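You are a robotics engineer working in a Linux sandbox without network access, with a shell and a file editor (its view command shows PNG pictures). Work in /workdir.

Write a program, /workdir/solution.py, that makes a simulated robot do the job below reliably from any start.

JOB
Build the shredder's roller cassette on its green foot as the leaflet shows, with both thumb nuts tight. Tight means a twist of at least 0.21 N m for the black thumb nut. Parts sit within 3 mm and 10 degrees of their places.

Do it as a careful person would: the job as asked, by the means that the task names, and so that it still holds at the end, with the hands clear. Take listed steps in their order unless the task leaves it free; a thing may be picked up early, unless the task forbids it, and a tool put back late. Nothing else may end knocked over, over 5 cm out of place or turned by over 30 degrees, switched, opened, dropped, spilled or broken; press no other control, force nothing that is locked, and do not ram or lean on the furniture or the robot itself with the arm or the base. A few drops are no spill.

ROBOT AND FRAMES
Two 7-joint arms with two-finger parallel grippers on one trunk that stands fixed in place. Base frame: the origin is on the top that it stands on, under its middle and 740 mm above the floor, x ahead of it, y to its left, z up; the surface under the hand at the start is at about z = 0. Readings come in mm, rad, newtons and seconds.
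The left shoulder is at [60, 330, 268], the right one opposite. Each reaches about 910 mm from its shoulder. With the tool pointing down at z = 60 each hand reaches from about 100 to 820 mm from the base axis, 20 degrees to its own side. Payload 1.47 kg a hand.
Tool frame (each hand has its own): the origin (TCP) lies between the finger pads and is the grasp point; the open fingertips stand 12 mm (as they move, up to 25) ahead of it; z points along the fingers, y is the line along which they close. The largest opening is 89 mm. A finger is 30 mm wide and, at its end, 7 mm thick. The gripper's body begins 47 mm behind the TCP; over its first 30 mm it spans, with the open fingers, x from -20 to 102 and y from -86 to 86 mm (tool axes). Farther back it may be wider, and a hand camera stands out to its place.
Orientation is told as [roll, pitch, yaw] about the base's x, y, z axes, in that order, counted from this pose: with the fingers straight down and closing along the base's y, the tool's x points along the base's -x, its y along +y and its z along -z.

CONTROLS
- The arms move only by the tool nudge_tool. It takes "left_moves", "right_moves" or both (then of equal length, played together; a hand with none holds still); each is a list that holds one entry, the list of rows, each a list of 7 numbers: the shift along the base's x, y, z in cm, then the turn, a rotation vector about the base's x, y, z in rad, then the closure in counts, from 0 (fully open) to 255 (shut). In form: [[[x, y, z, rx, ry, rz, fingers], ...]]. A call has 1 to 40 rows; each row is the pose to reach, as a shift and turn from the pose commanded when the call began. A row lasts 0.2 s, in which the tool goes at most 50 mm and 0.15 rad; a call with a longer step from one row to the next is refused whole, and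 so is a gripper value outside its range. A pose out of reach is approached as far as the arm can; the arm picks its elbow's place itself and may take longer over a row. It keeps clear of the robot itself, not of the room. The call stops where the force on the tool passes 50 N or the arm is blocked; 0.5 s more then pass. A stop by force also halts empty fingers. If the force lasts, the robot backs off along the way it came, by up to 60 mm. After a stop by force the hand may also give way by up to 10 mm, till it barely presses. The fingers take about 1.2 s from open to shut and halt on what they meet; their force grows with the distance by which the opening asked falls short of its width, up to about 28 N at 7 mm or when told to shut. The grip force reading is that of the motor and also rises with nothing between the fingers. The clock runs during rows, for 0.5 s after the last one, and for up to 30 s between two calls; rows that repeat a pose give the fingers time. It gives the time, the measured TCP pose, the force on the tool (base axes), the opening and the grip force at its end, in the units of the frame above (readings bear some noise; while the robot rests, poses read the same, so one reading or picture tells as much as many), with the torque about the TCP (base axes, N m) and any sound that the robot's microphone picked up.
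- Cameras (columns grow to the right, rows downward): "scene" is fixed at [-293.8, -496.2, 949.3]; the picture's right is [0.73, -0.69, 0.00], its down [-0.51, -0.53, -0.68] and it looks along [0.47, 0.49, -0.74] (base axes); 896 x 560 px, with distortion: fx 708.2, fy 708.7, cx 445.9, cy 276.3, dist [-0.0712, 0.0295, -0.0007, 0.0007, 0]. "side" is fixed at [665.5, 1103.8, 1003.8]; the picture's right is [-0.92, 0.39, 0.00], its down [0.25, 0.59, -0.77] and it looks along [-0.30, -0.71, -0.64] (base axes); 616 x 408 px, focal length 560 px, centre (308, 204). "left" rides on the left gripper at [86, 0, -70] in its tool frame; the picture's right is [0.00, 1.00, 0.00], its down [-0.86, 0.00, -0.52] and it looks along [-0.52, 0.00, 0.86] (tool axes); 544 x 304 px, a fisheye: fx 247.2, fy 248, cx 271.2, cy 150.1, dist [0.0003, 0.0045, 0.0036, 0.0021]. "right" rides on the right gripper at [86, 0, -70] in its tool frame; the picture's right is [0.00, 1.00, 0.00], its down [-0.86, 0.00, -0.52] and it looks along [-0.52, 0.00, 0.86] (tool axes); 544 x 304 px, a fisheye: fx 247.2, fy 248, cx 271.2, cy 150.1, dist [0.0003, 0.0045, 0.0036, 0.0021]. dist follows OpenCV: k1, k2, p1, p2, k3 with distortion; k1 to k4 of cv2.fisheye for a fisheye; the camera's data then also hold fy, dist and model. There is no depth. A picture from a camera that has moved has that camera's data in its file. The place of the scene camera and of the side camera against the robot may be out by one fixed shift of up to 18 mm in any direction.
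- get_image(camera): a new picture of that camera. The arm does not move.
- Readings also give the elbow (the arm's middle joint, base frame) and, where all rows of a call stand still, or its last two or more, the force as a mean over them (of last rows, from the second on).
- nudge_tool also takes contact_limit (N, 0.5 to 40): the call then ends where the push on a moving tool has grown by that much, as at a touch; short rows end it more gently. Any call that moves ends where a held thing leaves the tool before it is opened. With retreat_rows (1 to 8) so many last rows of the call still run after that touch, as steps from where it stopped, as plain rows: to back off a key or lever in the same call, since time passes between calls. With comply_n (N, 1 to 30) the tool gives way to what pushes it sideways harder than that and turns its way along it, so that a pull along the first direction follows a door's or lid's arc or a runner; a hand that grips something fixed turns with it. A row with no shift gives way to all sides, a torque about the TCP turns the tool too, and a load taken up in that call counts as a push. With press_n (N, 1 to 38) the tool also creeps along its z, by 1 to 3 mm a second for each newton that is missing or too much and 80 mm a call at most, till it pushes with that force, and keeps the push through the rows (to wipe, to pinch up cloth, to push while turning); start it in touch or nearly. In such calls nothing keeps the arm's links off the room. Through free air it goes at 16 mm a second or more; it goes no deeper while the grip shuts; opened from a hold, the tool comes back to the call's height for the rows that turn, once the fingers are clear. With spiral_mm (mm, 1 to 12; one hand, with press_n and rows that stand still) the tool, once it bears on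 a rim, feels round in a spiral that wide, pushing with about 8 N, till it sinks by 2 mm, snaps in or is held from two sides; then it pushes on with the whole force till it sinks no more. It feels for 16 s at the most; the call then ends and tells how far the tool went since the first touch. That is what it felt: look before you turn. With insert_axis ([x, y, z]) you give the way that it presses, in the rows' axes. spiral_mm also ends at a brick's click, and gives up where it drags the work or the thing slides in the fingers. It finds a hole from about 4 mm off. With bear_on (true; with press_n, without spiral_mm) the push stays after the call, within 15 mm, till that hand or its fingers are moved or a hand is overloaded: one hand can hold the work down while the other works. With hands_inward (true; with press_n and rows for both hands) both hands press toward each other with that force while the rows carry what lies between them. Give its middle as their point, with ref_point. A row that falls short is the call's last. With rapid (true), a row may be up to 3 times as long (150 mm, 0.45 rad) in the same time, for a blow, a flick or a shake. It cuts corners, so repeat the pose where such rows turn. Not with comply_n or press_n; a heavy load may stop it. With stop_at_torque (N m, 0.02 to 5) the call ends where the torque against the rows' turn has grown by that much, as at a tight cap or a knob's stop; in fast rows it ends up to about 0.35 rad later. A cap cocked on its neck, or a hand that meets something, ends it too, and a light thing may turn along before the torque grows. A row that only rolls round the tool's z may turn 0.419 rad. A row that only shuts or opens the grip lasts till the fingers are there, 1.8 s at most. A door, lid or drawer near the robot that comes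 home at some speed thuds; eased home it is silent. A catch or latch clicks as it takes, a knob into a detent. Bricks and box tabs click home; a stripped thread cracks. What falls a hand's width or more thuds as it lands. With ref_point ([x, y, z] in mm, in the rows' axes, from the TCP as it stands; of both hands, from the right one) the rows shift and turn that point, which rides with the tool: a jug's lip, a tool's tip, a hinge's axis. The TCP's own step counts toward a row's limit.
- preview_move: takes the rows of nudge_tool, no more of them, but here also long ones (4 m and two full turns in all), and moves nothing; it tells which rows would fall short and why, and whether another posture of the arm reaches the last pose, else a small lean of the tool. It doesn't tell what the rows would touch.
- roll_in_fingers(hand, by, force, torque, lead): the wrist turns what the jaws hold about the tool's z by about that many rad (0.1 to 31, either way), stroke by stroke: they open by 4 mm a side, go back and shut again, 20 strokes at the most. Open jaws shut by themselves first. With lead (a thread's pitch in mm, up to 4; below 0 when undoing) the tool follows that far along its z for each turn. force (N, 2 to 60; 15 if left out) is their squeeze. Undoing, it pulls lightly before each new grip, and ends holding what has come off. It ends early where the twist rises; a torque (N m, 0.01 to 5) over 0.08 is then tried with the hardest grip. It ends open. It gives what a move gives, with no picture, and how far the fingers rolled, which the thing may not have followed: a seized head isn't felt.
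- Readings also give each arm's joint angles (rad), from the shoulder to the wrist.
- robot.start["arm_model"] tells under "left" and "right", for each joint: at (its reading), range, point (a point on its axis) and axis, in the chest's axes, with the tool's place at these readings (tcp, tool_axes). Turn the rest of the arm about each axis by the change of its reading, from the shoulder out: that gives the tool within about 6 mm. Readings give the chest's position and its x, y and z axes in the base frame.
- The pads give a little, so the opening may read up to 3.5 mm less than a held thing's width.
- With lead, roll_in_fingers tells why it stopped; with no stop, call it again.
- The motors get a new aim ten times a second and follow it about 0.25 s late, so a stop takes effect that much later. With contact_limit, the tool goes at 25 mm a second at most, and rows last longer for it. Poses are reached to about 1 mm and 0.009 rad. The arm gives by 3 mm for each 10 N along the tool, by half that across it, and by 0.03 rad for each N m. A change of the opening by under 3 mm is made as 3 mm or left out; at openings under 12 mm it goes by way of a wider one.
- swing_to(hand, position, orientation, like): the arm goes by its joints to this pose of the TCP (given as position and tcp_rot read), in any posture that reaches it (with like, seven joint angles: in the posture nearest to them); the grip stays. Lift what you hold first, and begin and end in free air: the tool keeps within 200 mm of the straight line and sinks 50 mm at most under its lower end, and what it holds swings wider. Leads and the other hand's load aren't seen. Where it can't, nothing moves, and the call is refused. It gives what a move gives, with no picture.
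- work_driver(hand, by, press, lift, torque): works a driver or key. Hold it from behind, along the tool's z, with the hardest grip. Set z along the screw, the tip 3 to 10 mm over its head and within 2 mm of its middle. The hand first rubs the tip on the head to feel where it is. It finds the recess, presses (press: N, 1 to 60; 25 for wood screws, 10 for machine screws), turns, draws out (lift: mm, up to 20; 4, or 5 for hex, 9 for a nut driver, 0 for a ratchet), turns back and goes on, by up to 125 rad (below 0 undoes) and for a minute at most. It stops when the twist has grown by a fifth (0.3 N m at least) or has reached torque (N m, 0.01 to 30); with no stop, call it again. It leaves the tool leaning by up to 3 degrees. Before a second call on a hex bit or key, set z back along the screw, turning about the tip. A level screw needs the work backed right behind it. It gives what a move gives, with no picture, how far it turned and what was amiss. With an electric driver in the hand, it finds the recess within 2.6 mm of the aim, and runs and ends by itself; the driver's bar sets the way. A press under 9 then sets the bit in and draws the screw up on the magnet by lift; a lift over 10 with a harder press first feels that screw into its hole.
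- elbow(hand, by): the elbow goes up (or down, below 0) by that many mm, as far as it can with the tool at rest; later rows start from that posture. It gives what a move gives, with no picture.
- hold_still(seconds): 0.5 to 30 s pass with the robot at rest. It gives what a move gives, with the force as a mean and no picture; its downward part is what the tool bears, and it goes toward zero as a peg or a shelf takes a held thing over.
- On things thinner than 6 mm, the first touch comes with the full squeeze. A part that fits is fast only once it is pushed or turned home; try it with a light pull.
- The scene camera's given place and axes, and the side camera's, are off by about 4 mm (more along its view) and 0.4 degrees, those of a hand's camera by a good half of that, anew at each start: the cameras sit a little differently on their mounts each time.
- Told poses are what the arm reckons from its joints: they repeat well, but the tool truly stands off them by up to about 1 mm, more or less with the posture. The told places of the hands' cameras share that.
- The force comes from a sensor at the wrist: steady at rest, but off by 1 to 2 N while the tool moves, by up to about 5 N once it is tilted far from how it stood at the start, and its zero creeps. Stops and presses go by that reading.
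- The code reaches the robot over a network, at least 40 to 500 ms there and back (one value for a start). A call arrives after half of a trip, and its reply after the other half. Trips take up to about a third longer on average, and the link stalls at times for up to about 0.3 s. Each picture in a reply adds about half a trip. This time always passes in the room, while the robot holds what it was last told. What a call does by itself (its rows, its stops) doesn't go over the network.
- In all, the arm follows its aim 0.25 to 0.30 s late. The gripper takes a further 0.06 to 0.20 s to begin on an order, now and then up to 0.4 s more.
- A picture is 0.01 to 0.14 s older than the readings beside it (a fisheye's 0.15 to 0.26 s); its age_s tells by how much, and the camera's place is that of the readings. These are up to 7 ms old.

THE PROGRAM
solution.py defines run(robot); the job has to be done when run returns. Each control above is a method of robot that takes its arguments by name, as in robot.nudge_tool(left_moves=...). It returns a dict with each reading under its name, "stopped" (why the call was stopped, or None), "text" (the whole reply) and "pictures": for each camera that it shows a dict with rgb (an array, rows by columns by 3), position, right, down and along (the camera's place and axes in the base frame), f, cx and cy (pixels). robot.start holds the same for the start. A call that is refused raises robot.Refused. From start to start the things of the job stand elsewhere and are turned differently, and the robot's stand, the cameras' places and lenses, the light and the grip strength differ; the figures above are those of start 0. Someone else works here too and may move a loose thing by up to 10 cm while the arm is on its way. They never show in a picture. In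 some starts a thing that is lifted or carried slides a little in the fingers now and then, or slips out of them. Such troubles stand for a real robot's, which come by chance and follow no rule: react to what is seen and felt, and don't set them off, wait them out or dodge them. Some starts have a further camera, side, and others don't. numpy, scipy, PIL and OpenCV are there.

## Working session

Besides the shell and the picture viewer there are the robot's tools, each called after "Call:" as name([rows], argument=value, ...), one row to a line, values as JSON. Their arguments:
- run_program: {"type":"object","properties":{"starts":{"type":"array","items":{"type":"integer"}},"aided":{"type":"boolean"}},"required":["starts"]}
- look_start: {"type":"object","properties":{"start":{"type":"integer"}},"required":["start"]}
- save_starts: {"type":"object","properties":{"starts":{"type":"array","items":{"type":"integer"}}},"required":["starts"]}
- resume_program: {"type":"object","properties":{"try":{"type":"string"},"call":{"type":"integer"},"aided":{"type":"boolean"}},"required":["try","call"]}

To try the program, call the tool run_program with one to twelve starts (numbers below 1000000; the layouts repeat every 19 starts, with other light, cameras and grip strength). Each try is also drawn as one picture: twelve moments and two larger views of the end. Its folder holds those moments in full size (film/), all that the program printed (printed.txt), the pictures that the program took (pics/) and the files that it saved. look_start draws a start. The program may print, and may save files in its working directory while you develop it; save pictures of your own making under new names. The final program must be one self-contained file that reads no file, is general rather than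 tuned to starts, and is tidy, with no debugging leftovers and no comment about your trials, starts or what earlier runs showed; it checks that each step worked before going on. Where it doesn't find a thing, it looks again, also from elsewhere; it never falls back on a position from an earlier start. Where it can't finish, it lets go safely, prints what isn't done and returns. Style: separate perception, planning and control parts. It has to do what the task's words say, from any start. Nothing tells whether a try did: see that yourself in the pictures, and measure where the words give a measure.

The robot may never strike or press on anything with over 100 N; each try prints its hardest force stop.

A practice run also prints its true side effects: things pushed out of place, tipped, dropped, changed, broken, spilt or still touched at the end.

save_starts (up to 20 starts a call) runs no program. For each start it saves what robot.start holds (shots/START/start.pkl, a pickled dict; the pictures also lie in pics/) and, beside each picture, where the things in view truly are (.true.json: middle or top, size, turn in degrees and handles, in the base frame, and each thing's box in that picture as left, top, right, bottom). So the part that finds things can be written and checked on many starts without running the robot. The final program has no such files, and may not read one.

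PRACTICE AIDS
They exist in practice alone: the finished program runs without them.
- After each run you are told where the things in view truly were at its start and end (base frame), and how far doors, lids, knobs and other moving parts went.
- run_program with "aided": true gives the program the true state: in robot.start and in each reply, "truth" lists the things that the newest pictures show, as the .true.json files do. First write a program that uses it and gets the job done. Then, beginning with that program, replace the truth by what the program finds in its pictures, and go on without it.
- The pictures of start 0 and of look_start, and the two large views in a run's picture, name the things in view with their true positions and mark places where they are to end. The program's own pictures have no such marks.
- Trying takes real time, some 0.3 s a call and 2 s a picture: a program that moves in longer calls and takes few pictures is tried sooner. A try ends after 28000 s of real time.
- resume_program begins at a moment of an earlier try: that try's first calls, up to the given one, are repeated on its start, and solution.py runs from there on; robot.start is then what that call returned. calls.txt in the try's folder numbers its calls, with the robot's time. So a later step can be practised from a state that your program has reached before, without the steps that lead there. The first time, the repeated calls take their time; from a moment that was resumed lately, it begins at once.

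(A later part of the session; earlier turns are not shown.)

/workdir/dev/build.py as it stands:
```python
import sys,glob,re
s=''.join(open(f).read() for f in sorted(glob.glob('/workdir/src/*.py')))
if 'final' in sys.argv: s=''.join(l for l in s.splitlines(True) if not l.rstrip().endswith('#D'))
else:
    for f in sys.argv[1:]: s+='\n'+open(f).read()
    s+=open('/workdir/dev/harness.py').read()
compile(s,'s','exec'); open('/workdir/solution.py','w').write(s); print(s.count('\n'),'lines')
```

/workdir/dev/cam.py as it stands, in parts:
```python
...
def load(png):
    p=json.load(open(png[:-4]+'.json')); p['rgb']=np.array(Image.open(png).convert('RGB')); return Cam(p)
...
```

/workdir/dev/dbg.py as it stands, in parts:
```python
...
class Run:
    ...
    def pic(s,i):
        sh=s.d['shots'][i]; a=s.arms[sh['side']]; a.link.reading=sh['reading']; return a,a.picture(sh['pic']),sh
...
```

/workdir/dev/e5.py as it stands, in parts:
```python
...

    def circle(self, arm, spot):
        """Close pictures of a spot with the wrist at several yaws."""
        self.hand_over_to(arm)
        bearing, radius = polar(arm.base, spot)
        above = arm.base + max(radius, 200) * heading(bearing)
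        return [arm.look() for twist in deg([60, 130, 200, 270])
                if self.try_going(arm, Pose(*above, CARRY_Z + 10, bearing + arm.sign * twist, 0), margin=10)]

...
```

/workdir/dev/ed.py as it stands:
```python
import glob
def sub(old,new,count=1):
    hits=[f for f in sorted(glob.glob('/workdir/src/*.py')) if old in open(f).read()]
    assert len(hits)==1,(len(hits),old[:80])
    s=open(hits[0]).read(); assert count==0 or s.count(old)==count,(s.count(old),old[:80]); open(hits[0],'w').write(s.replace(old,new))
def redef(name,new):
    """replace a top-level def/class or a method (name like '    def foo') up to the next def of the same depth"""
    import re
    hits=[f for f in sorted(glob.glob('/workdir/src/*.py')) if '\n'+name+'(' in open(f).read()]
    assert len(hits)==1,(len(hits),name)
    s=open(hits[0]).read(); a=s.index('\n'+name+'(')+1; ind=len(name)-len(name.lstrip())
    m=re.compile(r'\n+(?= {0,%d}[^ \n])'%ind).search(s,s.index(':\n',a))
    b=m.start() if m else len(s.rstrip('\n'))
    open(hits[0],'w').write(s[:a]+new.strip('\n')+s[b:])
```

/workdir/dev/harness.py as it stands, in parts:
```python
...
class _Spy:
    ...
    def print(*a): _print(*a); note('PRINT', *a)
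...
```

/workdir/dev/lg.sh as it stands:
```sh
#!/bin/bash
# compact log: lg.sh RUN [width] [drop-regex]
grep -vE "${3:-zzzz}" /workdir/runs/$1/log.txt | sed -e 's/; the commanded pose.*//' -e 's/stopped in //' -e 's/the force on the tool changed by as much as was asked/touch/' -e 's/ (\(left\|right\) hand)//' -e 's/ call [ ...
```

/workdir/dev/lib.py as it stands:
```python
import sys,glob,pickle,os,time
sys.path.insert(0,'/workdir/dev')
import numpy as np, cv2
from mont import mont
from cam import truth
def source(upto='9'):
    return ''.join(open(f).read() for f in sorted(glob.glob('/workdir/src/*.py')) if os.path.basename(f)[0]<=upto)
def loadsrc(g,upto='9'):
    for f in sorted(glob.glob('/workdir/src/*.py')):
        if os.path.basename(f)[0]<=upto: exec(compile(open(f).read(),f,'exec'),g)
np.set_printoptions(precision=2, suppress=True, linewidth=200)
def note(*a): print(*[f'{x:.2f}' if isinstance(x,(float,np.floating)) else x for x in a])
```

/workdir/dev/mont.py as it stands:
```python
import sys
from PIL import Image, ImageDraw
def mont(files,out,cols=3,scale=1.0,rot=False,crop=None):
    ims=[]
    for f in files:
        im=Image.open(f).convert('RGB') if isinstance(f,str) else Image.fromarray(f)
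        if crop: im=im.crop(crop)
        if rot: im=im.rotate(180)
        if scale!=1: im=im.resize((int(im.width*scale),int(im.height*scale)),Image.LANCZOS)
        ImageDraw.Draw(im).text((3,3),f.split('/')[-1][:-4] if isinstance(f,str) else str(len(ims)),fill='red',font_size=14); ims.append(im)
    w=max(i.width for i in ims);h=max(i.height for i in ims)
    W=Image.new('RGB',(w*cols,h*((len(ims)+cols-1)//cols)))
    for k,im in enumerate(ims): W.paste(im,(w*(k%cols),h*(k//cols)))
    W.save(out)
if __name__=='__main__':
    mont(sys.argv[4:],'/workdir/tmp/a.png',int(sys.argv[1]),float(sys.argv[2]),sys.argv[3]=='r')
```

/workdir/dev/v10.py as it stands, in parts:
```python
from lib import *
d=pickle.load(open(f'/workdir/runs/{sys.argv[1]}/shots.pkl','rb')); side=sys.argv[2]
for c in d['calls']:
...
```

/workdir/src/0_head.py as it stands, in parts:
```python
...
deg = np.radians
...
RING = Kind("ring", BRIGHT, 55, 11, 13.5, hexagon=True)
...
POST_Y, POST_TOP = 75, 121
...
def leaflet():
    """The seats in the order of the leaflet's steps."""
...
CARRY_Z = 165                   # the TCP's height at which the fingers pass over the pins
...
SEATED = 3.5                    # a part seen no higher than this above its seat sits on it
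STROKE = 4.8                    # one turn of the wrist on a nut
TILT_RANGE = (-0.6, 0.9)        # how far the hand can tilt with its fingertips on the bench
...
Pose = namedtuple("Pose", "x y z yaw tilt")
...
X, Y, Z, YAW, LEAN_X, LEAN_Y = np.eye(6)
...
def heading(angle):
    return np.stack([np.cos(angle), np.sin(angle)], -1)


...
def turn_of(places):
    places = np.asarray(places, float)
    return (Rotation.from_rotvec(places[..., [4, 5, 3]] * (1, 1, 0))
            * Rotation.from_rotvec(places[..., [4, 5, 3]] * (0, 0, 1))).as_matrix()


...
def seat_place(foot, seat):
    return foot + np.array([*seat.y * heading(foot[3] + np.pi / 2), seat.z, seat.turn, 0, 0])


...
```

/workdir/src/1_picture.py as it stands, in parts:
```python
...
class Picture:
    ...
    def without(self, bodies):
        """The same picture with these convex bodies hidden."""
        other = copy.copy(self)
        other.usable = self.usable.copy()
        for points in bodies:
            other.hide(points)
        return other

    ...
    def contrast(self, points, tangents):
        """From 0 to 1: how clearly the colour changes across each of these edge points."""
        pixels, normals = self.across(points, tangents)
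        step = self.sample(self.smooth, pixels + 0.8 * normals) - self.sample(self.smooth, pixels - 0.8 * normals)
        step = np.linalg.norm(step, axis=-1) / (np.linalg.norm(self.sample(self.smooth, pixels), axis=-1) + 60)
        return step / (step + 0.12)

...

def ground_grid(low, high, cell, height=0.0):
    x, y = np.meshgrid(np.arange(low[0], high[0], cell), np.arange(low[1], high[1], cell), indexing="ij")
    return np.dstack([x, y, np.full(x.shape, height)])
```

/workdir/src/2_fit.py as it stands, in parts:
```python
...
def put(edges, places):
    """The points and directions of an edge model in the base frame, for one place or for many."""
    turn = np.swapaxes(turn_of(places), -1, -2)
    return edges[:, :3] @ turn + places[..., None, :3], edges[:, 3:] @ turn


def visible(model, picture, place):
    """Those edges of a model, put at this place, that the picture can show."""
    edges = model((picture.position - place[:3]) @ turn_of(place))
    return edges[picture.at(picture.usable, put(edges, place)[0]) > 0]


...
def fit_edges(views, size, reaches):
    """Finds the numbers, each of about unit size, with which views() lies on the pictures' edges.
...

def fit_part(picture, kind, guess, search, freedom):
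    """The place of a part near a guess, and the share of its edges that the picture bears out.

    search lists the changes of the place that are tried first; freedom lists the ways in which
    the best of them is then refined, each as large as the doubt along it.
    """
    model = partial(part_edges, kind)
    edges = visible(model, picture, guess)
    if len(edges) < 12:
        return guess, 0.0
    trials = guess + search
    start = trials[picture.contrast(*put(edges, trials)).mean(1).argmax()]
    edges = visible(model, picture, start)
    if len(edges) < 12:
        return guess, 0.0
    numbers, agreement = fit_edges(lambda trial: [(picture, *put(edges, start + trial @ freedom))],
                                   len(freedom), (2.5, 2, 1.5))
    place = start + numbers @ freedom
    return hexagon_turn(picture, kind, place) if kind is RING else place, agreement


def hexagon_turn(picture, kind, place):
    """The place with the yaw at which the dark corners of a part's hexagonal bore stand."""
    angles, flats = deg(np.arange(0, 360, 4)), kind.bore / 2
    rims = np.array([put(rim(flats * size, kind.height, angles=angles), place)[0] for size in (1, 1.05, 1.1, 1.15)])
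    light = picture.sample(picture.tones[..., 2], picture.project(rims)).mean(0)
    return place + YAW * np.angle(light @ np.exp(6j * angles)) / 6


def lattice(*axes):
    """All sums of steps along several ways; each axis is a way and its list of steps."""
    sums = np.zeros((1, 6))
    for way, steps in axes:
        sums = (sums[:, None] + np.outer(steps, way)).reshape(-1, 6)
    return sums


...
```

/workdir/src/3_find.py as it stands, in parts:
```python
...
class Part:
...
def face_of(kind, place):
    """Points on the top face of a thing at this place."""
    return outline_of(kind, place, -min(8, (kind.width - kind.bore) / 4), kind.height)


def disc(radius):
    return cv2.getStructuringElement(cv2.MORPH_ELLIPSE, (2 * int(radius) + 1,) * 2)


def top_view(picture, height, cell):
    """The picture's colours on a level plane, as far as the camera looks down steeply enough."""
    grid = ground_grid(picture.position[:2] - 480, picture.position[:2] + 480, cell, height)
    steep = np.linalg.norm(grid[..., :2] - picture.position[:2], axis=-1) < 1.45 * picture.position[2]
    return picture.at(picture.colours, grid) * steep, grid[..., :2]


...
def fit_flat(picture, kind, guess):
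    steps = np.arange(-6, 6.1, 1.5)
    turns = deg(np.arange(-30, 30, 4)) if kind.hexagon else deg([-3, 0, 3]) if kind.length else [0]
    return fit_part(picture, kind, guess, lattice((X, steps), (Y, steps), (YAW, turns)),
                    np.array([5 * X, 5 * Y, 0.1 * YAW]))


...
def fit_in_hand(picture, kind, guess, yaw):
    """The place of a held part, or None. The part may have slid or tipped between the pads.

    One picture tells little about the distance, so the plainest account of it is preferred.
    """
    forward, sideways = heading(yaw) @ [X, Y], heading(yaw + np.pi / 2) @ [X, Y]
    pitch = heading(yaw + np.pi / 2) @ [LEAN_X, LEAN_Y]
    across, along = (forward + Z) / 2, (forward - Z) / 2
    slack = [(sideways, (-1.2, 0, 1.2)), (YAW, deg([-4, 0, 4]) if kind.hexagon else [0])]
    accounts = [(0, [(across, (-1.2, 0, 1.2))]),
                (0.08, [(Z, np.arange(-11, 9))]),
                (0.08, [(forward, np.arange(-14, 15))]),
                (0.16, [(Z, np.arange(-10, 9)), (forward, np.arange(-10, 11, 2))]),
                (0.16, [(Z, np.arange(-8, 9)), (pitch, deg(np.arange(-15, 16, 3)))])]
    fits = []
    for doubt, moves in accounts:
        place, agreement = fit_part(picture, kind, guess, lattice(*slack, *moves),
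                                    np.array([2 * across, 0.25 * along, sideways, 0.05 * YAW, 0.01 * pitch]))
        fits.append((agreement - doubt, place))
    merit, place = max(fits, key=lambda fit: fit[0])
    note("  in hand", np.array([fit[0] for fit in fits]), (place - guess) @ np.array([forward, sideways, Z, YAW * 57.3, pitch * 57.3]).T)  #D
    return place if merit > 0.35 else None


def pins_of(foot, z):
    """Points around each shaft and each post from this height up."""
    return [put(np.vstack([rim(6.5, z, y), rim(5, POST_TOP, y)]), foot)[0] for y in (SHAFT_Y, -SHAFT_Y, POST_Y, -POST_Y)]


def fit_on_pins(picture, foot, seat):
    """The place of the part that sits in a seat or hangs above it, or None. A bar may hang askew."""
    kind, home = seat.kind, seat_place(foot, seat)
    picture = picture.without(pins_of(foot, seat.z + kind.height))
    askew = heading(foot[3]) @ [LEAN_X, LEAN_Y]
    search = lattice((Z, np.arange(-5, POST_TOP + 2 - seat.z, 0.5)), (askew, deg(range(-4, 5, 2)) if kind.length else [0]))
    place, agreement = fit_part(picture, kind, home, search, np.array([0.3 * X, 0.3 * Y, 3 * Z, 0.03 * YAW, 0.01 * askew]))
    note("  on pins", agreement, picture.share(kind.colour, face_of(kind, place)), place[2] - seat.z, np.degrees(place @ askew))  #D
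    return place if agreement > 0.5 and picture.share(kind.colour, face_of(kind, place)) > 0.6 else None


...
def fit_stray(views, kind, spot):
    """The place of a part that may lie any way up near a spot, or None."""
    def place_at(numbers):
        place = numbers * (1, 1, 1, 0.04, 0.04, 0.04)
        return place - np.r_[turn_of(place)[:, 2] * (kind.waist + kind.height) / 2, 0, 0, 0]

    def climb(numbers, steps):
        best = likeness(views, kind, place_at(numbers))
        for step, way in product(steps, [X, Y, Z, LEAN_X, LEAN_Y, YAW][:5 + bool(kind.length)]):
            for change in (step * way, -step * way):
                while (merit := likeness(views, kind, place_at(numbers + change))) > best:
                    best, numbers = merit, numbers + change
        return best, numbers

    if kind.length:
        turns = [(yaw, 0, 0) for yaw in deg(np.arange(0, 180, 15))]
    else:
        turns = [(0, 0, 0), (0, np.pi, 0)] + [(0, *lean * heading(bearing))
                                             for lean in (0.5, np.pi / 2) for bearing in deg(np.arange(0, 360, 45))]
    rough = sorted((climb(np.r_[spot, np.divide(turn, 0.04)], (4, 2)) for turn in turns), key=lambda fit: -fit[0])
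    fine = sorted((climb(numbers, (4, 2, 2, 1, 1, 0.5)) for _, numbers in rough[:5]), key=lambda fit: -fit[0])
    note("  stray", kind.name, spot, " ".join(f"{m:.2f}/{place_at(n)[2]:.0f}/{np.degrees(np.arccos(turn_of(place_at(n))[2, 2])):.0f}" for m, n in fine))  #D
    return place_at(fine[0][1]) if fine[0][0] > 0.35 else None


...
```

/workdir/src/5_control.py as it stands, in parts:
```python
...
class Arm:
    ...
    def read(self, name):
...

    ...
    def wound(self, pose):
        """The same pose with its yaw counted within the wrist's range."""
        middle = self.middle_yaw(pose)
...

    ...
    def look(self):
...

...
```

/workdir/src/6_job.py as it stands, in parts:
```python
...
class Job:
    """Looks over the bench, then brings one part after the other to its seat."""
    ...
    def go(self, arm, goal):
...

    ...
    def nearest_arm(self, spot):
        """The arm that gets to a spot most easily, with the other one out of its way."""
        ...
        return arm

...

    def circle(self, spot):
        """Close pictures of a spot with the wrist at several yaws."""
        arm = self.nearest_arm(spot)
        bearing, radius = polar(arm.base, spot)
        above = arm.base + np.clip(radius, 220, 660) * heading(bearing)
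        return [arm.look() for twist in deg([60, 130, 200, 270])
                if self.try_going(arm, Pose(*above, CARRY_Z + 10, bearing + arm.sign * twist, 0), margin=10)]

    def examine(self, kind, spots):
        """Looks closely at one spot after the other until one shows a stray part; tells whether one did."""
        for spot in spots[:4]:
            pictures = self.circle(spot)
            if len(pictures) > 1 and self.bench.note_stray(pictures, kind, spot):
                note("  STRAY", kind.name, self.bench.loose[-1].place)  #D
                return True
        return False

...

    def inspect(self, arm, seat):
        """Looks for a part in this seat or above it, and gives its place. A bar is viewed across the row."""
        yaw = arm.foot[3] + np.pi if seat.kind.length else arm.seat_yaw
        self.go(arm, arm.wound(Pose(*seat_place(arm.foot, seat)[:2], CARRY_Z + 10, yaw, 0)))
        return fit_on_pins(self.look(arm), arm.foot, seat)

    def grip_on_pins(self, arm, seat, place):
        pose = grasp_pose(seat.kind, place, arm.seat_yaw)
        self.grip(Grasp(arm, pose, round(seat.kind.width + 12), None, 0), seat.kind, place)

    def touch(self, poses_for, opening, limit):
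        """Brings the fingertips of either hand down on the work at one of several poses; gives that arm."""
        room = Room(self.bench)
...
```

```bash
cd /workdir && bash dev/lg.sh 034_start7 1100 "parked|preview" | sed -n 3,14p
```

```text
STEP gear -22 18 126.50|#22| truth gear [652.0, 267.0, 6.0] 133.00 0 tcp [652.5 267.5 86.4]| closer [652.85 269.58 0 0.23 0 0] [652.85 269.58 24.29 1.98 0] 64 3.01| grip 48.0 22.3 [0.15 -0.38 0.21 0 0]| carry 29 56.50|#23| truth gear [322.0, 210.0, 139.0] 55.00 0 tcp [323.3 211.3 157.1]| in hand [0.69 0.61 0.61 0.53 0.53] [-0.02 -0.01 -0.01 -0.11 -0.2]| lowered 53.49 [0.8 0.2 1. 0 -0.01]|#24| truth gear [324.0, 210.0, 24.0] 55.00 0 tcp [323.9 210.7 174.5]| on pins 1.00 1.00 0.49 -0.09
STEP gear cover 0 31 162.30|#25| closer [12.03 174.25 0 0.89 0 0] [19.28 168.38 27.7 2.46 -0.44] 70 9.92| grip 54.0 26.5 [-0.08 0.42 0.1 0 0]| carry 13 59.80| stop 96 row 10: touch|#26| closer [124.81 56.57 0 1.33 0 0] [183.01 41.98 23.4 2.9 0] 70 5.78| grip 54.0 24.7 [-0.11 0.02 -0.2 0 0.01]| carry 34 55.20|#27| in hand [0.77 0.69 0.68 0.54 0.61] [0.43 0.13 0.35 0.08 0.09]| lowered 54.45 [-0.3 0.5 0.3 0 0]|#28| truth black gear cover [339.0, 226.0, 35.0] 45.00 0 tcp [340 226.1 175.6]| on pins 0.96 1.00 1.27 0.06
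STEP ring 22 39 217.20|#29| truth ring [488.0, 582.0, 6.0] 61.00 0 tcp [487.4 587. 84.6]| closer [487.64 583.67 0 0.02 0 0] [487.64 583.67 23.22 2.38 0] 71 1.96| grip 54.8 25.0 [-0.04 -0.57 0.48 0 0]| carry 26 55.70|#30| truth ring [354.0, 242.0, 138.0] -16.00 0 tcp [354.9 242.3 156.2]| in hand [0.91 0.73 0.81 0.58 0.65] [0.32 -0.06 0.31 -1.28 0.01]| lowered 53.81 [0.3 0.3 0.2 0 0]|#31| truth ring [355.0, 242.0, 45.0] -16.00 0 tcp [355.4 241.6 174.2]| on pins 0.83 1.00 0.10 0.14
STEP spacer -22 39 251.60|#32| truth blue spacer [200.0, 119.0, 6.0] -63.00 0 tcp [201. 119.2 88.4]| closer [200.98 119.47 0 0 0 0] [200.98 119.47 26.16 0.79 0] 45 2.08| grip 29.6 25.1 [-0.38 0.03 -0.06 0 0]| carry 20 58.10|#33| truth blue spacer [323.0, 210.0, 138.0] -63.00 0 tcp [323.8 210.8 158.8]| in hand [0.58 0.5 0.5 0.59 0.42] [1.92 -0.27 -2.06 0 -0.32]| stop 143 row 12: touch| lowered 90.64 [0 0.1 41.8 0 0.01]|#34| truth blue spacer [324.0, 210.0, 45.0] -51.00 0 tcp [324.5 211.3 174.6]| on pins 0.97 0.85 0.93 -0.00
STEP ring -22 50 278.40|#35| truth ring [610.0, 395.0, 6.0] 94.00 0 tcp [611.5 395.8 85.6]| closer [610.05 397.31 0 -0.44 0 0] [610.05 397.31 23.22 1.91 0] 71 2.12| grip 54.8 25.1 [-0.05 0.19 0.38 0 0.01]| carry 26 55.60|#36| truth ring [324.0, 210.0, 138.0] 55.00 0 tcp [324.8 211.8 155.4]| in hand [0.84 0.76 0.76 0.75 0.68] [0.11 0.31 0.16 -0.53 -0.34]| stop 161 row 11: touch| lowered 90.16 [0.1 0.2 36.6 0 0]|#37| truth ring [324.0, 211.0, 56.0] 55.00 0 tcp [324.8 211.3 174.8]| on pins 0.80 1.00 -0.38 0.10
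STEP spacer 22 50 310.20|#38| truth blue spacer [158.0, 166.0, 6.0] -92.00 0 tcp [166.2 158.3 89.3]| closer [158.83 166.36 0 0 0 0] [156.98 168.21 28.84 2.36 -0.22] 45 8.61| grip 29.2 24.2 [-0.18 0.09 0.06 0 0]| carry 9 60.90| stop 173 row 10: touch|#39| truth blue spacer [216.0, 59.0, 6.0] -93.00 0 tcp [217.5 59.3 88.3]| closer [217.07 59.43 0 0 0 0] [217.07 59.43 26.16 1.05 0] 45 1.41| grip 29.6 25.5 [0.23 0.27 0.14 0 0]| carry 20 58.30|#40| truth blue spacer [355.0, 241.0, 138.0] -108.00 0 tcp [355.7 242. 158.7]| in hand [0.55 0.47 0.47 0.54 0.39] [0.03 0.07 0 0 -0.03]| lowered 51.50 [-0.1 0.2 0.5 0 0]|#41| truth blue spacer [355.0, 242.0, 56.0] -107.00 0 tcp [355.9 242.5 175.]| on pins 0.89 0.77 -0.12 -0.01
STEP ring 22 61 369.30|#42| truth ring [312.0, 534.0, 6.0] -35.00 0 tcp [311. 535.8 85.2]| closer [311.65 534.78 0 0.45 0 0] [311.65 534.78 23.22 2.28 0] 71 2.10| grip 54.8 25.2 [-0.05 0.72 0.08 0 0]| carry 28 55.30|#43| truth ring [355.0, 242.0, 139.0] -135.00 1 tcp [356.1 242.6 156.5]| in hand [0.75 0.67 0.72 0.53 0.59] [0.13 -0.31 0.12 1.64 0.11]| lowered 62.02 [0 0.2 0.02 0 0]|#44| truth ring [355.0, 242.0, 67.0] -136.00 0 tcp [355.2 242.8 175.]| on pins 1.00 1.00 0.75 0.07
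STEP spacer -22 61 399.50|#45| truth blue spacer [131.0, -2.0, 6.0] 134.00 0 tcp [142.3 -2.3 88.4]| closer [132.4 -1.42 0 0 0 0] [129.78 -1.42 28.84 3.14 -0.22] 45 9.22| grip 29.2 24.4 [0.42 -0.98 -0.44 0 0]| carry 8 60.40| stop 219 row 10: touch|#46| truth blue spacer [213.0, 4.0, 6.0] 147.00 0 tcp [214. 4.4 88.5]| closer [213.61 4.29 0 0 0 0] [213.61 4.29 26.16 1.05 0] 45 1.42| grip 29.6 25.7 [0.19 0.51 0.54 0 -0.01]| carry 20 58.70|#47| truth blue spacer [324.0, 210.0, 138.0] 132.00 1 tcp [324.7 211. 159.3]| in hand [0.71 0.63 0.63 0.73 0.55] [1.92 0.13 -2.08 0 -0.19]| lowered 62.22 [0.1 0.3 0.22 0 0]|#48| truth blue spacer [324.0, 211.0, 67.0] 136.00 0 tcp [324.7 211.2 174.7]| on pins 0.94 0.77 0.15 0.06
STEP ring -22 72 456.10|#49| truth ring [283.0, 351.0, 6.0] 160.00 0 tcp [281.9 352.7 85.5]| closer [283.4 352.15 0 -0.35 0 0] [283.4 352.15 23.22 1.22 0] 71 2.94| grip 54.8 25.4 [0 -0.45 0.68 0 0.01]| carry 18 89.57|#50| truth ring [323.0, 210.0, 139.0] 115.00 1 tcp [323.8 210.8 156.9]| in hand [0.71 0.63 0.63 0.55 0.55] [0.02 0.17 0.04 2.29 -0.1]| lowered 72.94 [0.1 0.1 -0.06 0 0.01]|#51| truth ring [324.0, 210.0, 78.0] 113.00 0 tcp [324. 211.4 175.3]| on pins 0.83 1.00 -0.30 0.04
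STEP spacer 22 72 486.70|#52| closer [218.15 295.56 0 0 0 0] [220.32 296.82 30.2 3.67 -0.44] 45 9.60| grip 29.2 24.5 [-0.12 -0.42 -0.3 0 0]| carry 13 61.90| stop 265 row 10: touch|#53| truth blue spacer [335.0, 519.0, 6.0] 165.00 0 tcp [334. 521.1 87.6]| closer [334.2 520.65 0 0 0 0] [334.2 520.65 26.16 2.36 0] 45 1.90| grip 29.2 25.6 [0.2 0.35 -0.06 0.01 0]| carry 27 58.10|#54| truth blue spacer [354.0, 241.0, 139.0] 74.00 0 tcp [354.9 242.4 159.1]| in hand [0.75 0.67 0.67 0.59 0.59] [-0.08 0.21 -0.12 0 0.08]| lowered 73.28 [0.1 0.1 0.28 0 0]|#55| truth blue spacer [354.0, 242.0, 78.0] 75.00 0 tcp [355.8 242. 175.2]| on pins 0.49 0.81 0.57 0.03|PRINT Trying again, as the spacer is not on its pins.
STEP spacer 22 72 544.20|#56| truth blue spacer [354.0, 242.0, 78.0] 75.00 0 tcp [355.7 242. 175.]| on pins 0.49 0.81 0.34 0.04|#57|#58|#59| truth black gear cover [340.0, 226.0, 35.0] 45.00 0 tcp [339.5 226.8 174.9]|#60| truth black gear cover [340.0, 226.0, 35.0] 45.00 0 tcp [340.5 225.9 175.4]|#61| truth black gear cover [340.0, 226.0, 35.0] 45.00 0 tcp [340.1 226.8 174.6]|#62| truth black gear cover [340.0, 226.0, 35.0] 45.00 0 tcp [340.1 226.4 174.9]|#63| truth blue spacer [56.0, -101.0, 6.0] -13.00 0 tcp [55.9 -101.5 88.]| closer [55.93 -100.22 0 0 0 0] [55.93 -100.22 26.16 -4.19 0] 45 5.51| grip 29.2 24.6 [0.07 0.02 -0.26 0 0]| carry 30 57.90|#64| truth blue spacer [355.0, 243.0, 139.0] 92.00 0 tcp [355.1 242.5 158.7]| in hand [0.76 0.67 0.59 0.59 0.59] [-0.52 -0.26 -0.52 0 -0.23]| stop 323 row 14: touch| lowered 82.28 [0.3 0.4 9.28 0 -0.01]|#65| truth blue spacer [355.0, 242.0, 89.0] 92.00 0 tcp [355.5 241.3 175.1]| on pins 0.58 0.85 9.57 -0.03|HANGS 9.57| grip 29.2 24.9 [-0.32 0.08 0.57 0 0]| stop 330 row 2: it sank and bears again, or is held from two sides| spiral 81.47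 [0
STEP ring 22 83 626.00|#67| truth ring [642.0, 553.0, 6.0] -98.00 0 tcp [644.2 555.3 85.1]| closer [641.33 555.4 0 0.38 0 0] [641.33 555.4 23.22 2.22 0] 71 4.15| grip 54.8 24.9 [0.27 0.7 0.18 0.01 0]| carry 30 55.40|#68| truth ring [354.0, 241.0, 140.0] 165.00 0 tcp [355.4 242.5 156.8]| in hand [0.76 0.68 0.57 0.46 0.52] [-0.15 -0.07 -0.16 2.9 0.14]| stop 350 row 11: touch| lowered 92.34 [0.1 -0.1 8.34 0 0]|#69| truth ring [355.0, 241.0, 99.0] 163.00 0 tcp [355.8 243.1 174.7]| on pins 0.98 1.00 9.13 0.02|HANGS 9.13| grip 55.2 25.3 [-0.63 0.76 0.35 0 0]| stop 360 row 4: touch| lowered 90.93 [0.2 -0.4 6.93 0 0]|#70| truth ring [354.0, 241.0, 99.0] 157.00 0 tcp [356.1 242.3 174.]| on pins 0.48 1.00 8.50 0.13|PRINT Trying again, as the ring is not on its pins.
```

```bash
cd /workdir && for s in 9 11 5 10 13 17 18; do python3 dev/v19.py 034_start$s | grep -E "HANGS|!|034" | cut -c1-260; done; cat dev/show.py | head -30
```

```text
034_start9 
ring @286 g54.7 !the left hand NOGO (stopped in row 9 (left hand) 
ring @300 m0.94/0/0 (415,403,0 flat) g54.7 !the left hand NOGO (stopped in row 22 (left hand 
thumb nut @810 g28.1 !A thumb nut is tightened to 0.27 N m. 
thumb nut @992 g28.1 g27.7 !A thumb nut is tightened to 0.27 N m. !The cassette is built and both thumb nuts are ti !sim 1205 s, real 1056 s, cpu 50 s, 584 calls, 98
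034_start11 
spacer @247 g19.5 !the fingers missed the spacer. 
thumb nut @699 g27.9 !A thumb nut is tightened to 0.25 N m. 
thumb nut @902 g27.9 !A thumb nut is tightened to 0.27 N m. !The cassette is built and both thumb nuts are ti !sim 1087 s, real 986 s, cpu 42 s, 523 calls, 88 
034_start5 
thumb nut @810 g28.0 !A thumb nut is tightened to 0.23 N m. 
thumb nut @1097 g28.0 !A thumb nut is tightened to 0.27 N m. !The cassette is built and both thumb nuts are ti !sim 1291 s, real 1191 s, cpu 46 s, 553 calls, 84
034_start10 
gear cover @203 g54.0 !the right hand NOGO (stopped in row 16 (right ha 
thumb nut @808 g28.1 !the right hand NOGO (stopped in row 19 (right ha 
thumb nut @825 m0.71/14/87 (416,201,13) g28.1 R-0.4>0.9/4 !the left hand NOGO (stopped in row 15 (left hand 
thumb nut @879 m1.05/0/2 (409,234,0 flat) g27.5 !A thumb nut is tightened to 0.23 N m. 
thumb nut @1186 g28.1 !the left hand NOGO (stopped in row 5 (left hand) 
thumb nut @1198 m1.11/0/0 (416,342,0 flat) g28.1 !A thumb nut is tightened to 0.24 N m. !The cassette is built and both thumb nuts are ti !sim 1489 s, real 1383 s, cpu 56 s, 688 calls, 10
034_start13 
ring @301 g54.8 !the left hand NOGO (stopped in row 5 (left hand) 
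thumb nut @706 g28.0 !A thumb nut is tightened to 0.30 N m. 
thumb nut @853 g28.0 g27.6 !A thumb nut is tightened to 0.30 N m. !The cassette is built and both thumb nuts are ti !sim 1033 s, real 883 s, cpu 42 s, 526 calls, 88 
034_start17 
gear cover @193 m0.93/-0/nan (132,-93,0 flat) !the fingers did not get down to the gear cover. 
ring @542 g54.7 g54.7 !the left hand NOGO (stopped in row 8 (left hand) 
thumb nut @887 g28.1 !A thumb nut is tightened to 0.27 N m. 
thumb nut @1067 g28.1 g28.1 !the left hand NOGO (stopped in row 9 (left hand) 
thumb nut @1113 m1.10/0/0 (426,366,0 flat) g28.1 !A thumb nut is tightened to 0.27 N m. !The cassette is built and both thumb nuts are ti !sim 1330 s, real 1131 s, cpu 58 s, 644 calls, 11
034_start18 
gear cover @194 g54.0 HANGS touche 
ring @260 g45.1 !the fingers missed the ring. 
ring @441 g54.8 !the left hand NOGO (stopped in row 27 (left hand 
spacer @715 g29.6 !the right hand NOGO (stopped in row 11 (right ha 
thumb nut @990 g27.5 !A thumb nut is tightened to 0.27 N m. 
thumb nut @1168 g27.5 !the left hand NOGO (stopped in row 11 (left hand 
thumb nut @1182 m1.06/1/4 (476,89,0 flat) g27.5 !A thumb nut is tightened to 0.24 N m. !The cassette is built and both thumb nuts are ti !sim 1465 s, real 1292 s, cpu 54 s, 670 calls, 11
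from lib import *
run=f'/workdir/runs/{sys.argv[1]}'; d=pickle.load(open(run+'/shots.pkl','rb'))
idx=[]
for a in sys.argv[4:]:
    idx+=list(range(int(a.split('-')[0]),int(a.split('-')[-1])+1))
ims=[]
for i in idx:
    if i>=len(d['shots']): continue
    im=np.array(d['shots'][i]['pic']['rgb'])[:,112:432].copy() if sys.argv[2][0]=='c' else np.array(d['shots'][i]['pic']['rgb']).copy()
    cv2.putText(im,str(i),(30,16),0,.5,(255,255,0),1); ims.append(im)
mont(ims,'/workdir/tmp/a.png',int(sys.argv[2].lstrip('c')),float(sys.argv[3]))
```

```bash
cd /workdir/dev && cat > v22.py <<'E'
# zoomed crops of shots: v22.py RUN half cx cy idx...
from lib import *
d=pickle.load(open(f'/workdir/runs/{sys.argv[1]}/shots.pkl','rb')); h,cx,cy=map(int,sys.argv[2:5]); ims=[]
for i in map(int,sys.argv[5:]):
    im=np.array(d['shots'][i]['pic']['rgb'])[cy-h:cy+h,cx-h:cx+h]; im=cv2.resize(im,(360,360),interpolation=cv2.INTER_CUBIC)
    cv2.putText(im,str(i),(10,16),0,.5,(255,255,0),1); ims.append(im)
mont(ims,'/workdir/tmp/a.png',3,1)
E
python3 v22.py 034_start7 50 272 130 48 55 56 65 69 70; cat v11.py; bash lg.sh 034_start17 900 "parked|preview" | sed -n 4,5p
```

```text
# on-pins pictures: present vs absent
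from dbg import *
got=[]
def note(*a): got.append(a[1:])
import dbg; dbg.note=note
S=leaflet(); res={}
for run in sys.argv[1:]:
    r=Run(run); step=-1; last=None; key=None
    for l in r.log:
        if l.startswith('STEP'):
            k=l.split()[1:-1]
            if k!=key: step+=1; key=k
        if l.strip().startswith('pic'): last=int(l.split()[1])
        if 'on pins' in l:
            for j in (step,step+1,step+2):
                if j>=len(S): continue
                a,p,sh=r.pic(last)
                s=S[j]; pl=seat_place(a.foot,s)
                if apart(pl,a.pose)>50: continue
                if s.kind.length and j>step+1: continue
                tr=[t for t in sh['truth'] if apart(t['centre'],pl)<4 and s.kind.name.split()[-1] in t['name'] and t['centre'][2]>s.z+s.kind.height/2-3]
                fit_on_pins(p,a.foot,s)
                res.setdefault((s.kind.name,bool(tr) or (s.kind is NUT and j==step)),[]).append((run[4:],last,j-step,*got[-1]))
for k in sorted(res):
    v=np.array([x[3:] for x in res[k]]); print(k,len(v),'min',v.min(0),'max',v.max(0))
    seen={}
    for x in res[k]:
        if (k[0]=='gear cover' and k[1] and seen.setdefault(x[0],x[1])==x[1]) or (not k[1] and x[3]>.45 and x[4]>.5) or (k[1] and x[3]<.75): print('   ',*x[:3],np.array(x[3:]))
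STEP gear cover 0 31 193.90|#29|#30|#31|#32|#33|#34|#35|#36|#37|#38| stray gear cover [142.46 -102.47 44.35] 0.93/-0/nan 0.93/-0/0 0.93/0/0 0.93/0/0 0.93/0/nan| level? [0.7 0.92]| STRAY gear cover [132.85 -93.34 0 2.63 0 0]|#39| truth black gear cover [132.0, -93.0, 4.0] -119.00 0 tcp [132.6 -93.3 85.9]| closer [133.63 -92.89 0 2.62 0 0] [133.63 -92.89 23.4 -2.09 0] 70 2.04| stop 141 row 10: touch|PRINT Trying again, as the fingers did not get down to the gear cover.
STEP gear cover 0 31 251.70|#40|#41|#42| truth black gear cover [203.0, -60.0, 4.0] -120.00 0 tcp [200 -66.3 174.9]|#43| truth black gear cover [203.0, -60.0, 4.0] -120.00 0 tcp [200.1 -65.3 175.5]|#44| truth black gear cover [203.0, -60.0, 4.0] -120.00 0 tcp [200.6 -65.8 175.4]|#45| truth black gear cover [203.0, -60.0, 4.0] -120.00 0 tcp [199.8 -65. 174.3]| stray gear cover [203.93 -59.97 20.6] 0.91/0/nan 0.91/0/0 0.91/0/0 0.91/0/0 0.91/0/nan| level? [0.7 0.86]| STRAY gear cover [203.5 -59.97 0 2.62 0 0]|#46| closer [203.32 -59.92 0 2.62 0 0] [228.36 -16.64 23.4 -2.1 0] 70 5.31| grip 54.1 19.0 [0.14 -0.16 0.4 0 0]| carry 17 165.00|#47| in hand [0.64 0.53 0.63 0.43 0.45] [0.13 -0.16 0.04 -0.36 0.63]| lowered 53.54 [0 -0.2 0.3 0 0]|#48| truth black gear cover [330.0, 150.0, 35.0] -90.00 0 tcp [331.3 149.7 174.7]| on pins 0.96 1.00 0.94 0.07
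```

View /workdir/tmp/a.png

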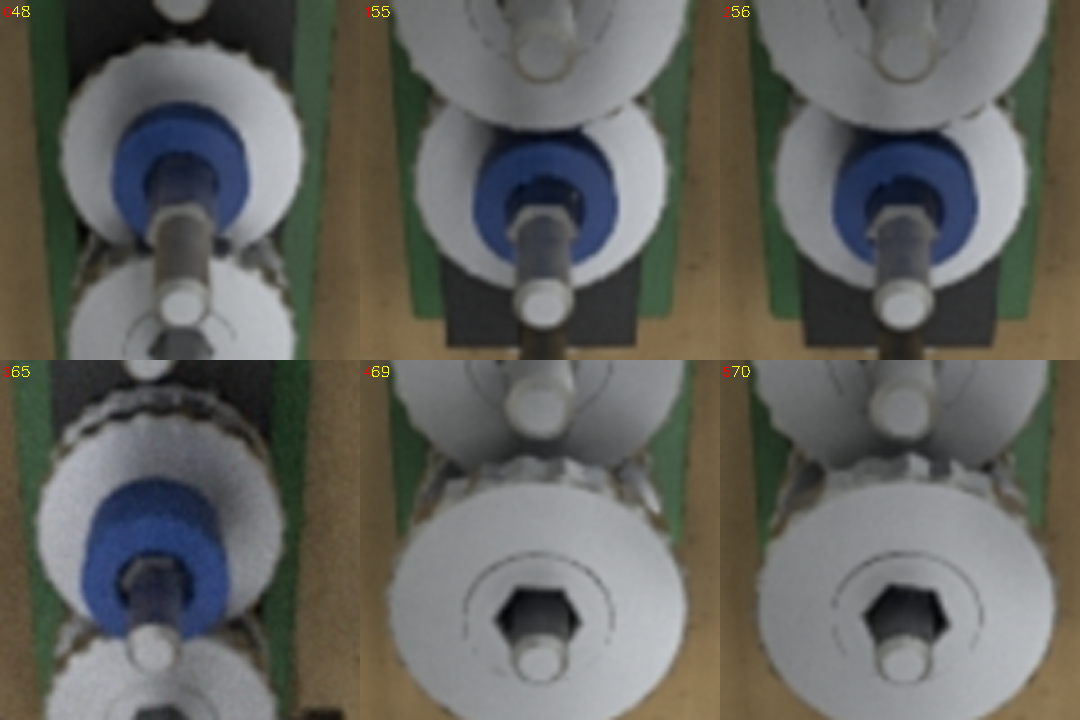

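```bash
cd /workdir/dev && cat dbg.py; ls -la ../runs/*/shots.pkl | awk '{print $5,$9}' | tail -30 | tr '\n' ' '; time python3 v11.py 034_start{9,11,5,10,13,17,18} 2>&1 | tail -70
```

```text
from lib import *
import re
loadsrc(globals(),'9')
class Run:
    def __init__(s,name):
        s.dir=f'/workdir/runs/{name}'; s.d=pickle.load(open(s.dir+'/shots.pkl','rb')); s.log=open(s.dir+'/log.txt').read().split('\n')
        class R: pass
        r=R(); r.start=s.d['start']; s.job=Job(r); s.arms={a.side:a for a in s.job.arms}
        for l in s.log:
            if l.startswith('gauge'):
                v=list(map(float,re.findall(r'-?\d+\.?\d*',l))); a=s.arms[l.split()[1]]; a.foot=np.array([v[0],v[1],0,deg(v[2]),0,0]); a.mount=np.array(v[3:9])
    def pic(s,i):
        sh=s.d['shots'][i]; a=s.arms[sh['side']]; a.link.reading=sh['reading']; return a,a.picture(sh['pic']),sh
def overlay(p,sets,centre,half=75,z=4,cols=((255,0,0),(0,255,255),(255,255,0))):
    c=np.clip(np.round(centre).astype(int),half,[544-half,304-half]); im=cv2.resize(np.clip(p.smooth,0,255).astype(np.uint8)[c[1]-half:c[1]+half,c[0]-half:c[0]+half],None,fx=z,fy=z,interpolation=cv2.INTER_CUBIC)
    for P,col in zip(sets,cols):
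        for q in P-c+half: cv2.circle(im,(int(((q[0]+.5)*z-.5)*16),int(((q[1]+.5)*z-.5)*16)),18,col,-1,cv2.LINE_AA,4)
    return im
def model_px(p,kind,place): return p.project(put(visible(partial(part_edges,kind),p,place),place)[0])
37278179 ../runs/023_start12/shots.pkl 6260574 ../runs/023_start7/shots.pkl 36328338 ../runs/024_start4/shots.pkl 23825043 ../runs/024_start7/shots.pkl 33816221 ../runs/025_start15/shots.pkl 33814162 ../runs/025_start3/shots.pkl 31326267 ../runs/025_start7/shots.pkl 19800555 ../runs/026_start10/shots.pkl 20312470 ../runs/026_start15/shots.pkl 22806586 ../runs/026_start2/shots.pkl 19795539 ../runs/026_start3/shots.pkl 19805950 ../runs/026_start7/shots.pkl 20298268 ../runs/026_start9/shots.pkl 31807608 ../runs/027_start11/shots.pkl 29798709 ../runs/027_start7/shots.pkl 32303301 ../runs/027_start9/shots.pkl 20562635 ../runs/029_start5/shots.pkl 18277928 ../runs/030_start1/shots.pkl 18280781 ../runs/030_start3/shots.pkl 21779302 ../runs/030_start6/shots.pkl 17778659 ../runs/030_start8/shots.pkl 7280442 ../runs/032_start6/shots.pkl 57665187 ../runs/034_start10/shots.pkl 47565586 ../runs/034_start11/shots.pkl 47556797 ../runs/034_start13/shots.pkl 60599417 ../runs/034_start17/shots.pkl 62617979 ../runs/034_start18/shots.pkl 45599210 ../runs/034_start5/shots.pkl 79966781 ../runs/034_start7/shots.pkl 52585410 ../runs/034_start9/shots.pkl ('bush', False) 28 min [ 0.09  0.   -5.15 -0.07] max [ 0.41  0.   18.62  0.08]
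('bush', True) 14 min [ 0.6   1.   -0.66 -0.19] max [1.   1.   1.14 0.17]
    start18 99 0 [ 0.6   1.   -0.57  0.04]
    start18 102 0 [ 0.65  1.   -0.66  0.09]
('end plate', False) 7 min [ 0.37  0.   -6.18 -2.11] max [ 0.55  0.   -3.78  2.16]
('end plate', True) 7 min [ 0.82  0.96 -0.22 -0.14] max [0.99 0.96 0.72 0.15]
('gear', False) 7 min [ 0.16  0.06 77.74 -0.03] max [ 0.34  0.36 96.08  0.06]
('gear', True) 14 min [ 0.98  0.94 -1.02 -0.12] max [1.   1.   1.07 0.07]
('gear cover', False) 8 min [ 0.32  0.   47.3  -4.06] max [ 0.6   0.06 57.68  1.99]
('gear cover', True) 8 min [ 0.71  1.   -0.43 -3.89] max [0.96 1.   7.   0.08]
    start9 32 0 [ 0.77  1.   -0.02  0.02]
    start11 31 0 [0.87 1.   0.72 0.08]
    start5 32 0 [0.89 1.   0.5  0.03]
    start10 38 0 [ 0.96  1.   -0.43 -0.05]
    start13 32 0 [ 0.89  1.    0.63 -0.01]
    start17 48 0 [0.96 1.   0.92 0.08]
    start18 32 0 [ 0.71  1.    7.   -3.89]
('ring', False) 76 min [ 0.03  0.   -7.15 -0.14] max [ 0.61  1.   83.49  0.13]
    start11 28 2 [ 0.45  0.62 48.74  0.06]
    start18 73 1 [ 0.61  0.78 33.28 -0.08]
('ring', True) 35 min [ 0.53  1.   -1.   -0.2 ] max [0.98 1.   0.8  0.21]
    start13 48 0 [ 0.71  1.   -0.    0.21]
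    start18 77 0 [ 0.53  1.   -0.7   0.12]
('spacer', False) 74 min [ 0.11  0.    1.66 -0.05] max [ 0.61  0.27 83.65  0.06]
('spacer', True) 35 min [ 0.59  0.73 -2.3  -0.11] max [0.96 0.88 1.52 0.11]
    start13 69 0 [ 0.59  0.85 -0.03 -0.02]
    start18 52 0 [ 0.71  0.73  0.5  -0.06]
('thumb nut', True) 16 min [ 0.11  0.   -0.71 -0.04] max [ 0.97  1.   13.45  0.03]
    start10 83 0 [ 0.11  0.   13.45 -0.  ]
    start18 108 0 [ 0.12  0.   12.5   0.01]
real	0m7.105s
user	0m6.341s
sys	0m0.570s
```

```bash
cd /workdir/dev && cat > e42.py <<'E'
from ed import *
redef('def fit_part','''
def fit_part(pictures, kind, guess, search, freedom):
    """The place of a part near a guess, and the share of its edges that the pictures bear out.

    search lists the changes of the place that are tried first; freedom lists the ways in which
    the best of them is then refined, each as large as the doubt along it.
    """
    def views_at(place):
        views = [(picture, visible(partial(part_edges, kind), picture, place)) for picture in pictures]
        return [view for view in views if len(view[1]) >= 12]

    trials = guess + search
    start = trials[np.argmax(sum(picture.contrast(*put(edges, trials)).mean(1) for picture, edges in views_at(guess)))]
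    views = views_at(start)
    if not views:
        return guess, 0.0
    numbers, agreement = fit_edges(lambda trial: [(picture, *put(edges, start + trial @ freedom))
                                                  for picture, edges in views], len(freedom), (2.5, 2, 1.5))
    place = start + numbers @ freedom
    return hexagon_turn(pictures[0], kind, place) if kind is RING else place, agreement
''')
sub('return fit_part(picture, kind, guess, lattice((X','return fit_part([picture], kind, guess, lattice((X')
sub('fit_part(picture, kind, guess, lattice(*slack','fit_part([picture], kind, guess, lattice(*slack')
redef('def fit_on_pins','''
def fit_on_pins(pictures, foot, seat):
    """The place of a part that sits in a seat or hangs above it, and how well it shows. A bar may hang askew.

    It takes more than one picture to tell how the part stands in its play.
    """
    kind, home = seat.kind, seat_place(foot, seat)
    pictures = [picture.without(pins_of(foot, seat.z + kind.height)) for picture in pictures]
    askew, play = heading(foot[3]) @ [LEAN_X, LEAN_Y], 1.2 if len(pictures) > 1 else 0.3
    slack = [(askew, deg(range(-4, 5, 2)))] if kind.length else [(X, (0, -play, play)), (Y, (0, -play, play))]
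    place, agreement = fit_part(pictures, kind, home, lattice((Z, np.arange(-5, POST_TOP + 2 - seat.z, 0.5)), *slack),
                                np.array([play * X, play * Y, 3 * Z, 0.03 * YAW, 0.01 * askew]))
    share = np.mean([picture.share(kind.colour, face_of(kind, place)) for picture in pictures])
    note("  on pins", len(pictures), agreement, share, place[:3] - home[:3], np.degrees(place @ askew))  #D
    return place, agreement * (share > 0.6)
''')
redef('    def inspect','''
    def inspect(self, arm, seat):
        """The place of a part in this seat or above it, or None. Unless it plainly sits there, more views decide."""
        home = seat_place(arm.foot, seat)
        yaw = arm.foot[3] + np.pi if seat.kind.length else arm.seat_yaw
        self.go(arm, arm.wound(Pose(*home[:2], CARRY_Z + 10, yaw, 0)))
        pictures = [self.look(arm)]
        place, agreement = fit_on_pins(pictures, arm.foot, seat)
        if agreement < PLAIN or place[2] > seat.z + SEATED:
            place, agreement = fit_on_pins(pictures + self.circle(arm, home), arm.foot, seat)
        return place if agreement > 0.5 else None
''')
sub('''    def circle(self, spot):
        """Close pictures of a spot with the wrist at several yaws."""
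        arm = self.nearest_arm(spot)
''','''    def circle(self, arm, spot):
        """Close pictures of a spot with the wrist at several yaws."""
''')
sub('pictures = self.circle(spot)','pictures = self.circle(self.nearest_arm(spot), spot)')
sub('STROKE = 4.8 ','PLAIN = 0.7                     # the share of a part\'s edges that one picture has to bear out for that\nSTROKE = 4.8 ')
s=open('../src/3_find.py').read()
a=s.index('def disc(radius)'); b=s.index('def top_view')
d=s[a:b]; open('../src/3_find.py','w').write(s[:a]+s[b:])
s=open('../src/1_picture.py').read()
s=s.replace('def ground_grid',d+'def ground_grid'); open('../src/1_picture.py','w').write(s)
sub('np.degrees(np.arccos(turn_of(place_at(n))[2, 2]))','np.degrees(np.arccos(turn_of(place_at(n))[2, 2].clip(-1, 1)))')
E
python3 e42.py && cat > x_always.py <<'E'
PLAIN = 2
E
cat > t5.py <<'E'
from dbg import *
r=Run('034_start7'); S=leaflet()
for idx in ([55],[56],[55,59,60,61,62],[59,60,61,62],[65],[69],[70]):
    ps=[r.pic(i) for i in idx]; print(idx,[p[0].side for p in ps])
    for j in (10,11,12) if idx[0]<65 else (10,11):
        fit_on_pins([p[1] for p in ps],ps[0][0].foot,S[j])
E
time python3 t5.py
```

```text
[55] ['left']
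  on pins 1 0.77 0.85 [-0.51  0.51  0.48] 0.03
  on pins 1 0.22 0.38 [-0.25  0.25  3.08] 0.02
  on pins 1 0.51 0.23 [-0.44  0.32 36.42] 0.08
[56] ['left']
  on pins 1 0.77 0.85 [-0.49  0.49  0.39] 0.06
  on pins 1 0.26 0.32 [0.35 0.26 2.53] -0.02
  on pins 1 0.33 0.23 [-0.03  0.05 37.61] -0.03
[55, 59, 60, 61, 62] ['left', 'left', 'left', 'left', 'left']
  on pins 5 0.84 0.82 [-0.76  0.94 -0.3 ] -0.12
  on pins 5 0.23 0.71 [ 1.41  1.45 -6.13] 0.07
  on pins 5 0.26 0.00 [ 0.86  1.47 14.57] -0.08
[59, 60, 61, 62] ['left', 'left', 'left', 'left']
  on pins 4 0.86 0.83 [-0.75  0.91 -0.31] -0.11
  on pins 4 0.27 0.72 [ 1.23  1.61 -6.41] 0.06
  on pins 4 0.25 0.00 [ 0.55  1.24 14.46] -0.04
[65] ['right']
  on pins 1 0.60 0.85 [-0.23  0.24  9.22] 0.01
  on pins 1 0.35 0.57 [-0.24  0.27 35.16] 0.02
[69] ['left']
  on pins 1 0.34 0.00 [-0.37 -0.24 35.73] 0.00
  on pins 1 0.98 1.00 [-0.35  0.29  9.08] 0.04
[70] ['left']
  on pins 1 0.30 0.00 [-0.27 -0.02 34.69] -0.03
  on pins 1 0.70 1.00 [-0.66  0.52  8.44] 0.19
real	0m1.242s
user	0m1.173s
sys	0m0.196s
```

```bash
cd /workdir && for r in 027_start7 027_start9 027_start11 027_start2 027_start3 027_start12 034_start7 034_start9 034_start11; do echo $r $(grep -E "^gauge" runs/$r/log.txt | awk '{print $2,$(NF-7)}' | tr '\n' ' '); awk '/^STEP gear 22/{on=1} /^STEP gear cover/{exit} on' runs/$r/log.txt | grep -E "truth cream|lowered|HANGS" | head -9 | awk '/truth/{if($6+0>10) printf "z%s y%s | ", $6,$7; next} {printf "%s %s | ",$1,$2}'; echo; done; ls runs | grep 028
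```

```text
027_start7 left -44.89 right [
z138.0] y45.00 | lowered 52.21 | z24.0] y42.00 | z139.0] y55.00 | lowered 51.44 | z35.0] y55.00 | HANGS 10.32 | 
027_start9 left -0.05 right [
z139.0] y90.00 | lowered 52.44 | z24.0] y88.00 | z138.0] y160.00 | lowered 53.00 | z35.0] y-140.00 | HANGS 10.49 | 
027_start11 left 0.35 right [
z139.0] y90.00 | lowered 91.79 | z24.0] y93.00 | z139.0] y40.00 | lowered 90.99 | z35.0] y40.00 | 
027_start2 left [ right 0.03
z139.0] y150.00 | lowered 52.22 | z24.0] y152.00 | z139.0] y160.00 | lowered 54.53 | z24.0] y160.00 | 
027_start3 left 0.14 right [
z139.0] y90.00 | lowered 52.83 | z24.0] y89.00 | z139.0] y-140.00 | lowered 53.32 | z24.0] y-139.00 | 
027_start12 left -0.14 right [
z139.0] y-30.00 | lowered 52.15 | z24.0] y-30.00 | z140.0] y40.00 | lowered 91.95 | 
034_start7 left -44.93 right [
z139.0] y45.00 | lowered 53.59 | z24.0] y45.00 | z139.0] y55.00 | lowered 53.49 | z24.0] y55.00 | 
034_start9 left -0.12 right [
z139.0] y90.00 | lowered 52.29 | z24.0] y90.00 | z139.0] y-140.00 | lowered 53.55 | z24.0] y-140.00 | 
034_start11 left 0.34 right [
z139.0] y90.00 | lowered 91.13 | z24.0] y89.00 | z139.0] y40.00 | lowered 91.01 | z24.0] y40.00 | 
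028_start2
028_start5
```

```bash
cd /workdir && cat > dev/x_gears.py <<'E'
_leaflet = leaflet; _off = [0]
def leaflet(): return [s._replace(turn=s.turn + _off[0]) for s in _leaflet()[:2]]
_know = Job.get_to_know
def _k(self):
    _know(self); _off[0] = deg(2.3) * (1 if int(self.link.reading['time'] * 10) % 2 else -1); note('OFFSET', _off[0])
Job.get_to_know = _k
E
python3 dev/build.py dev/x_gears.py
```

```text
1832 lines
```

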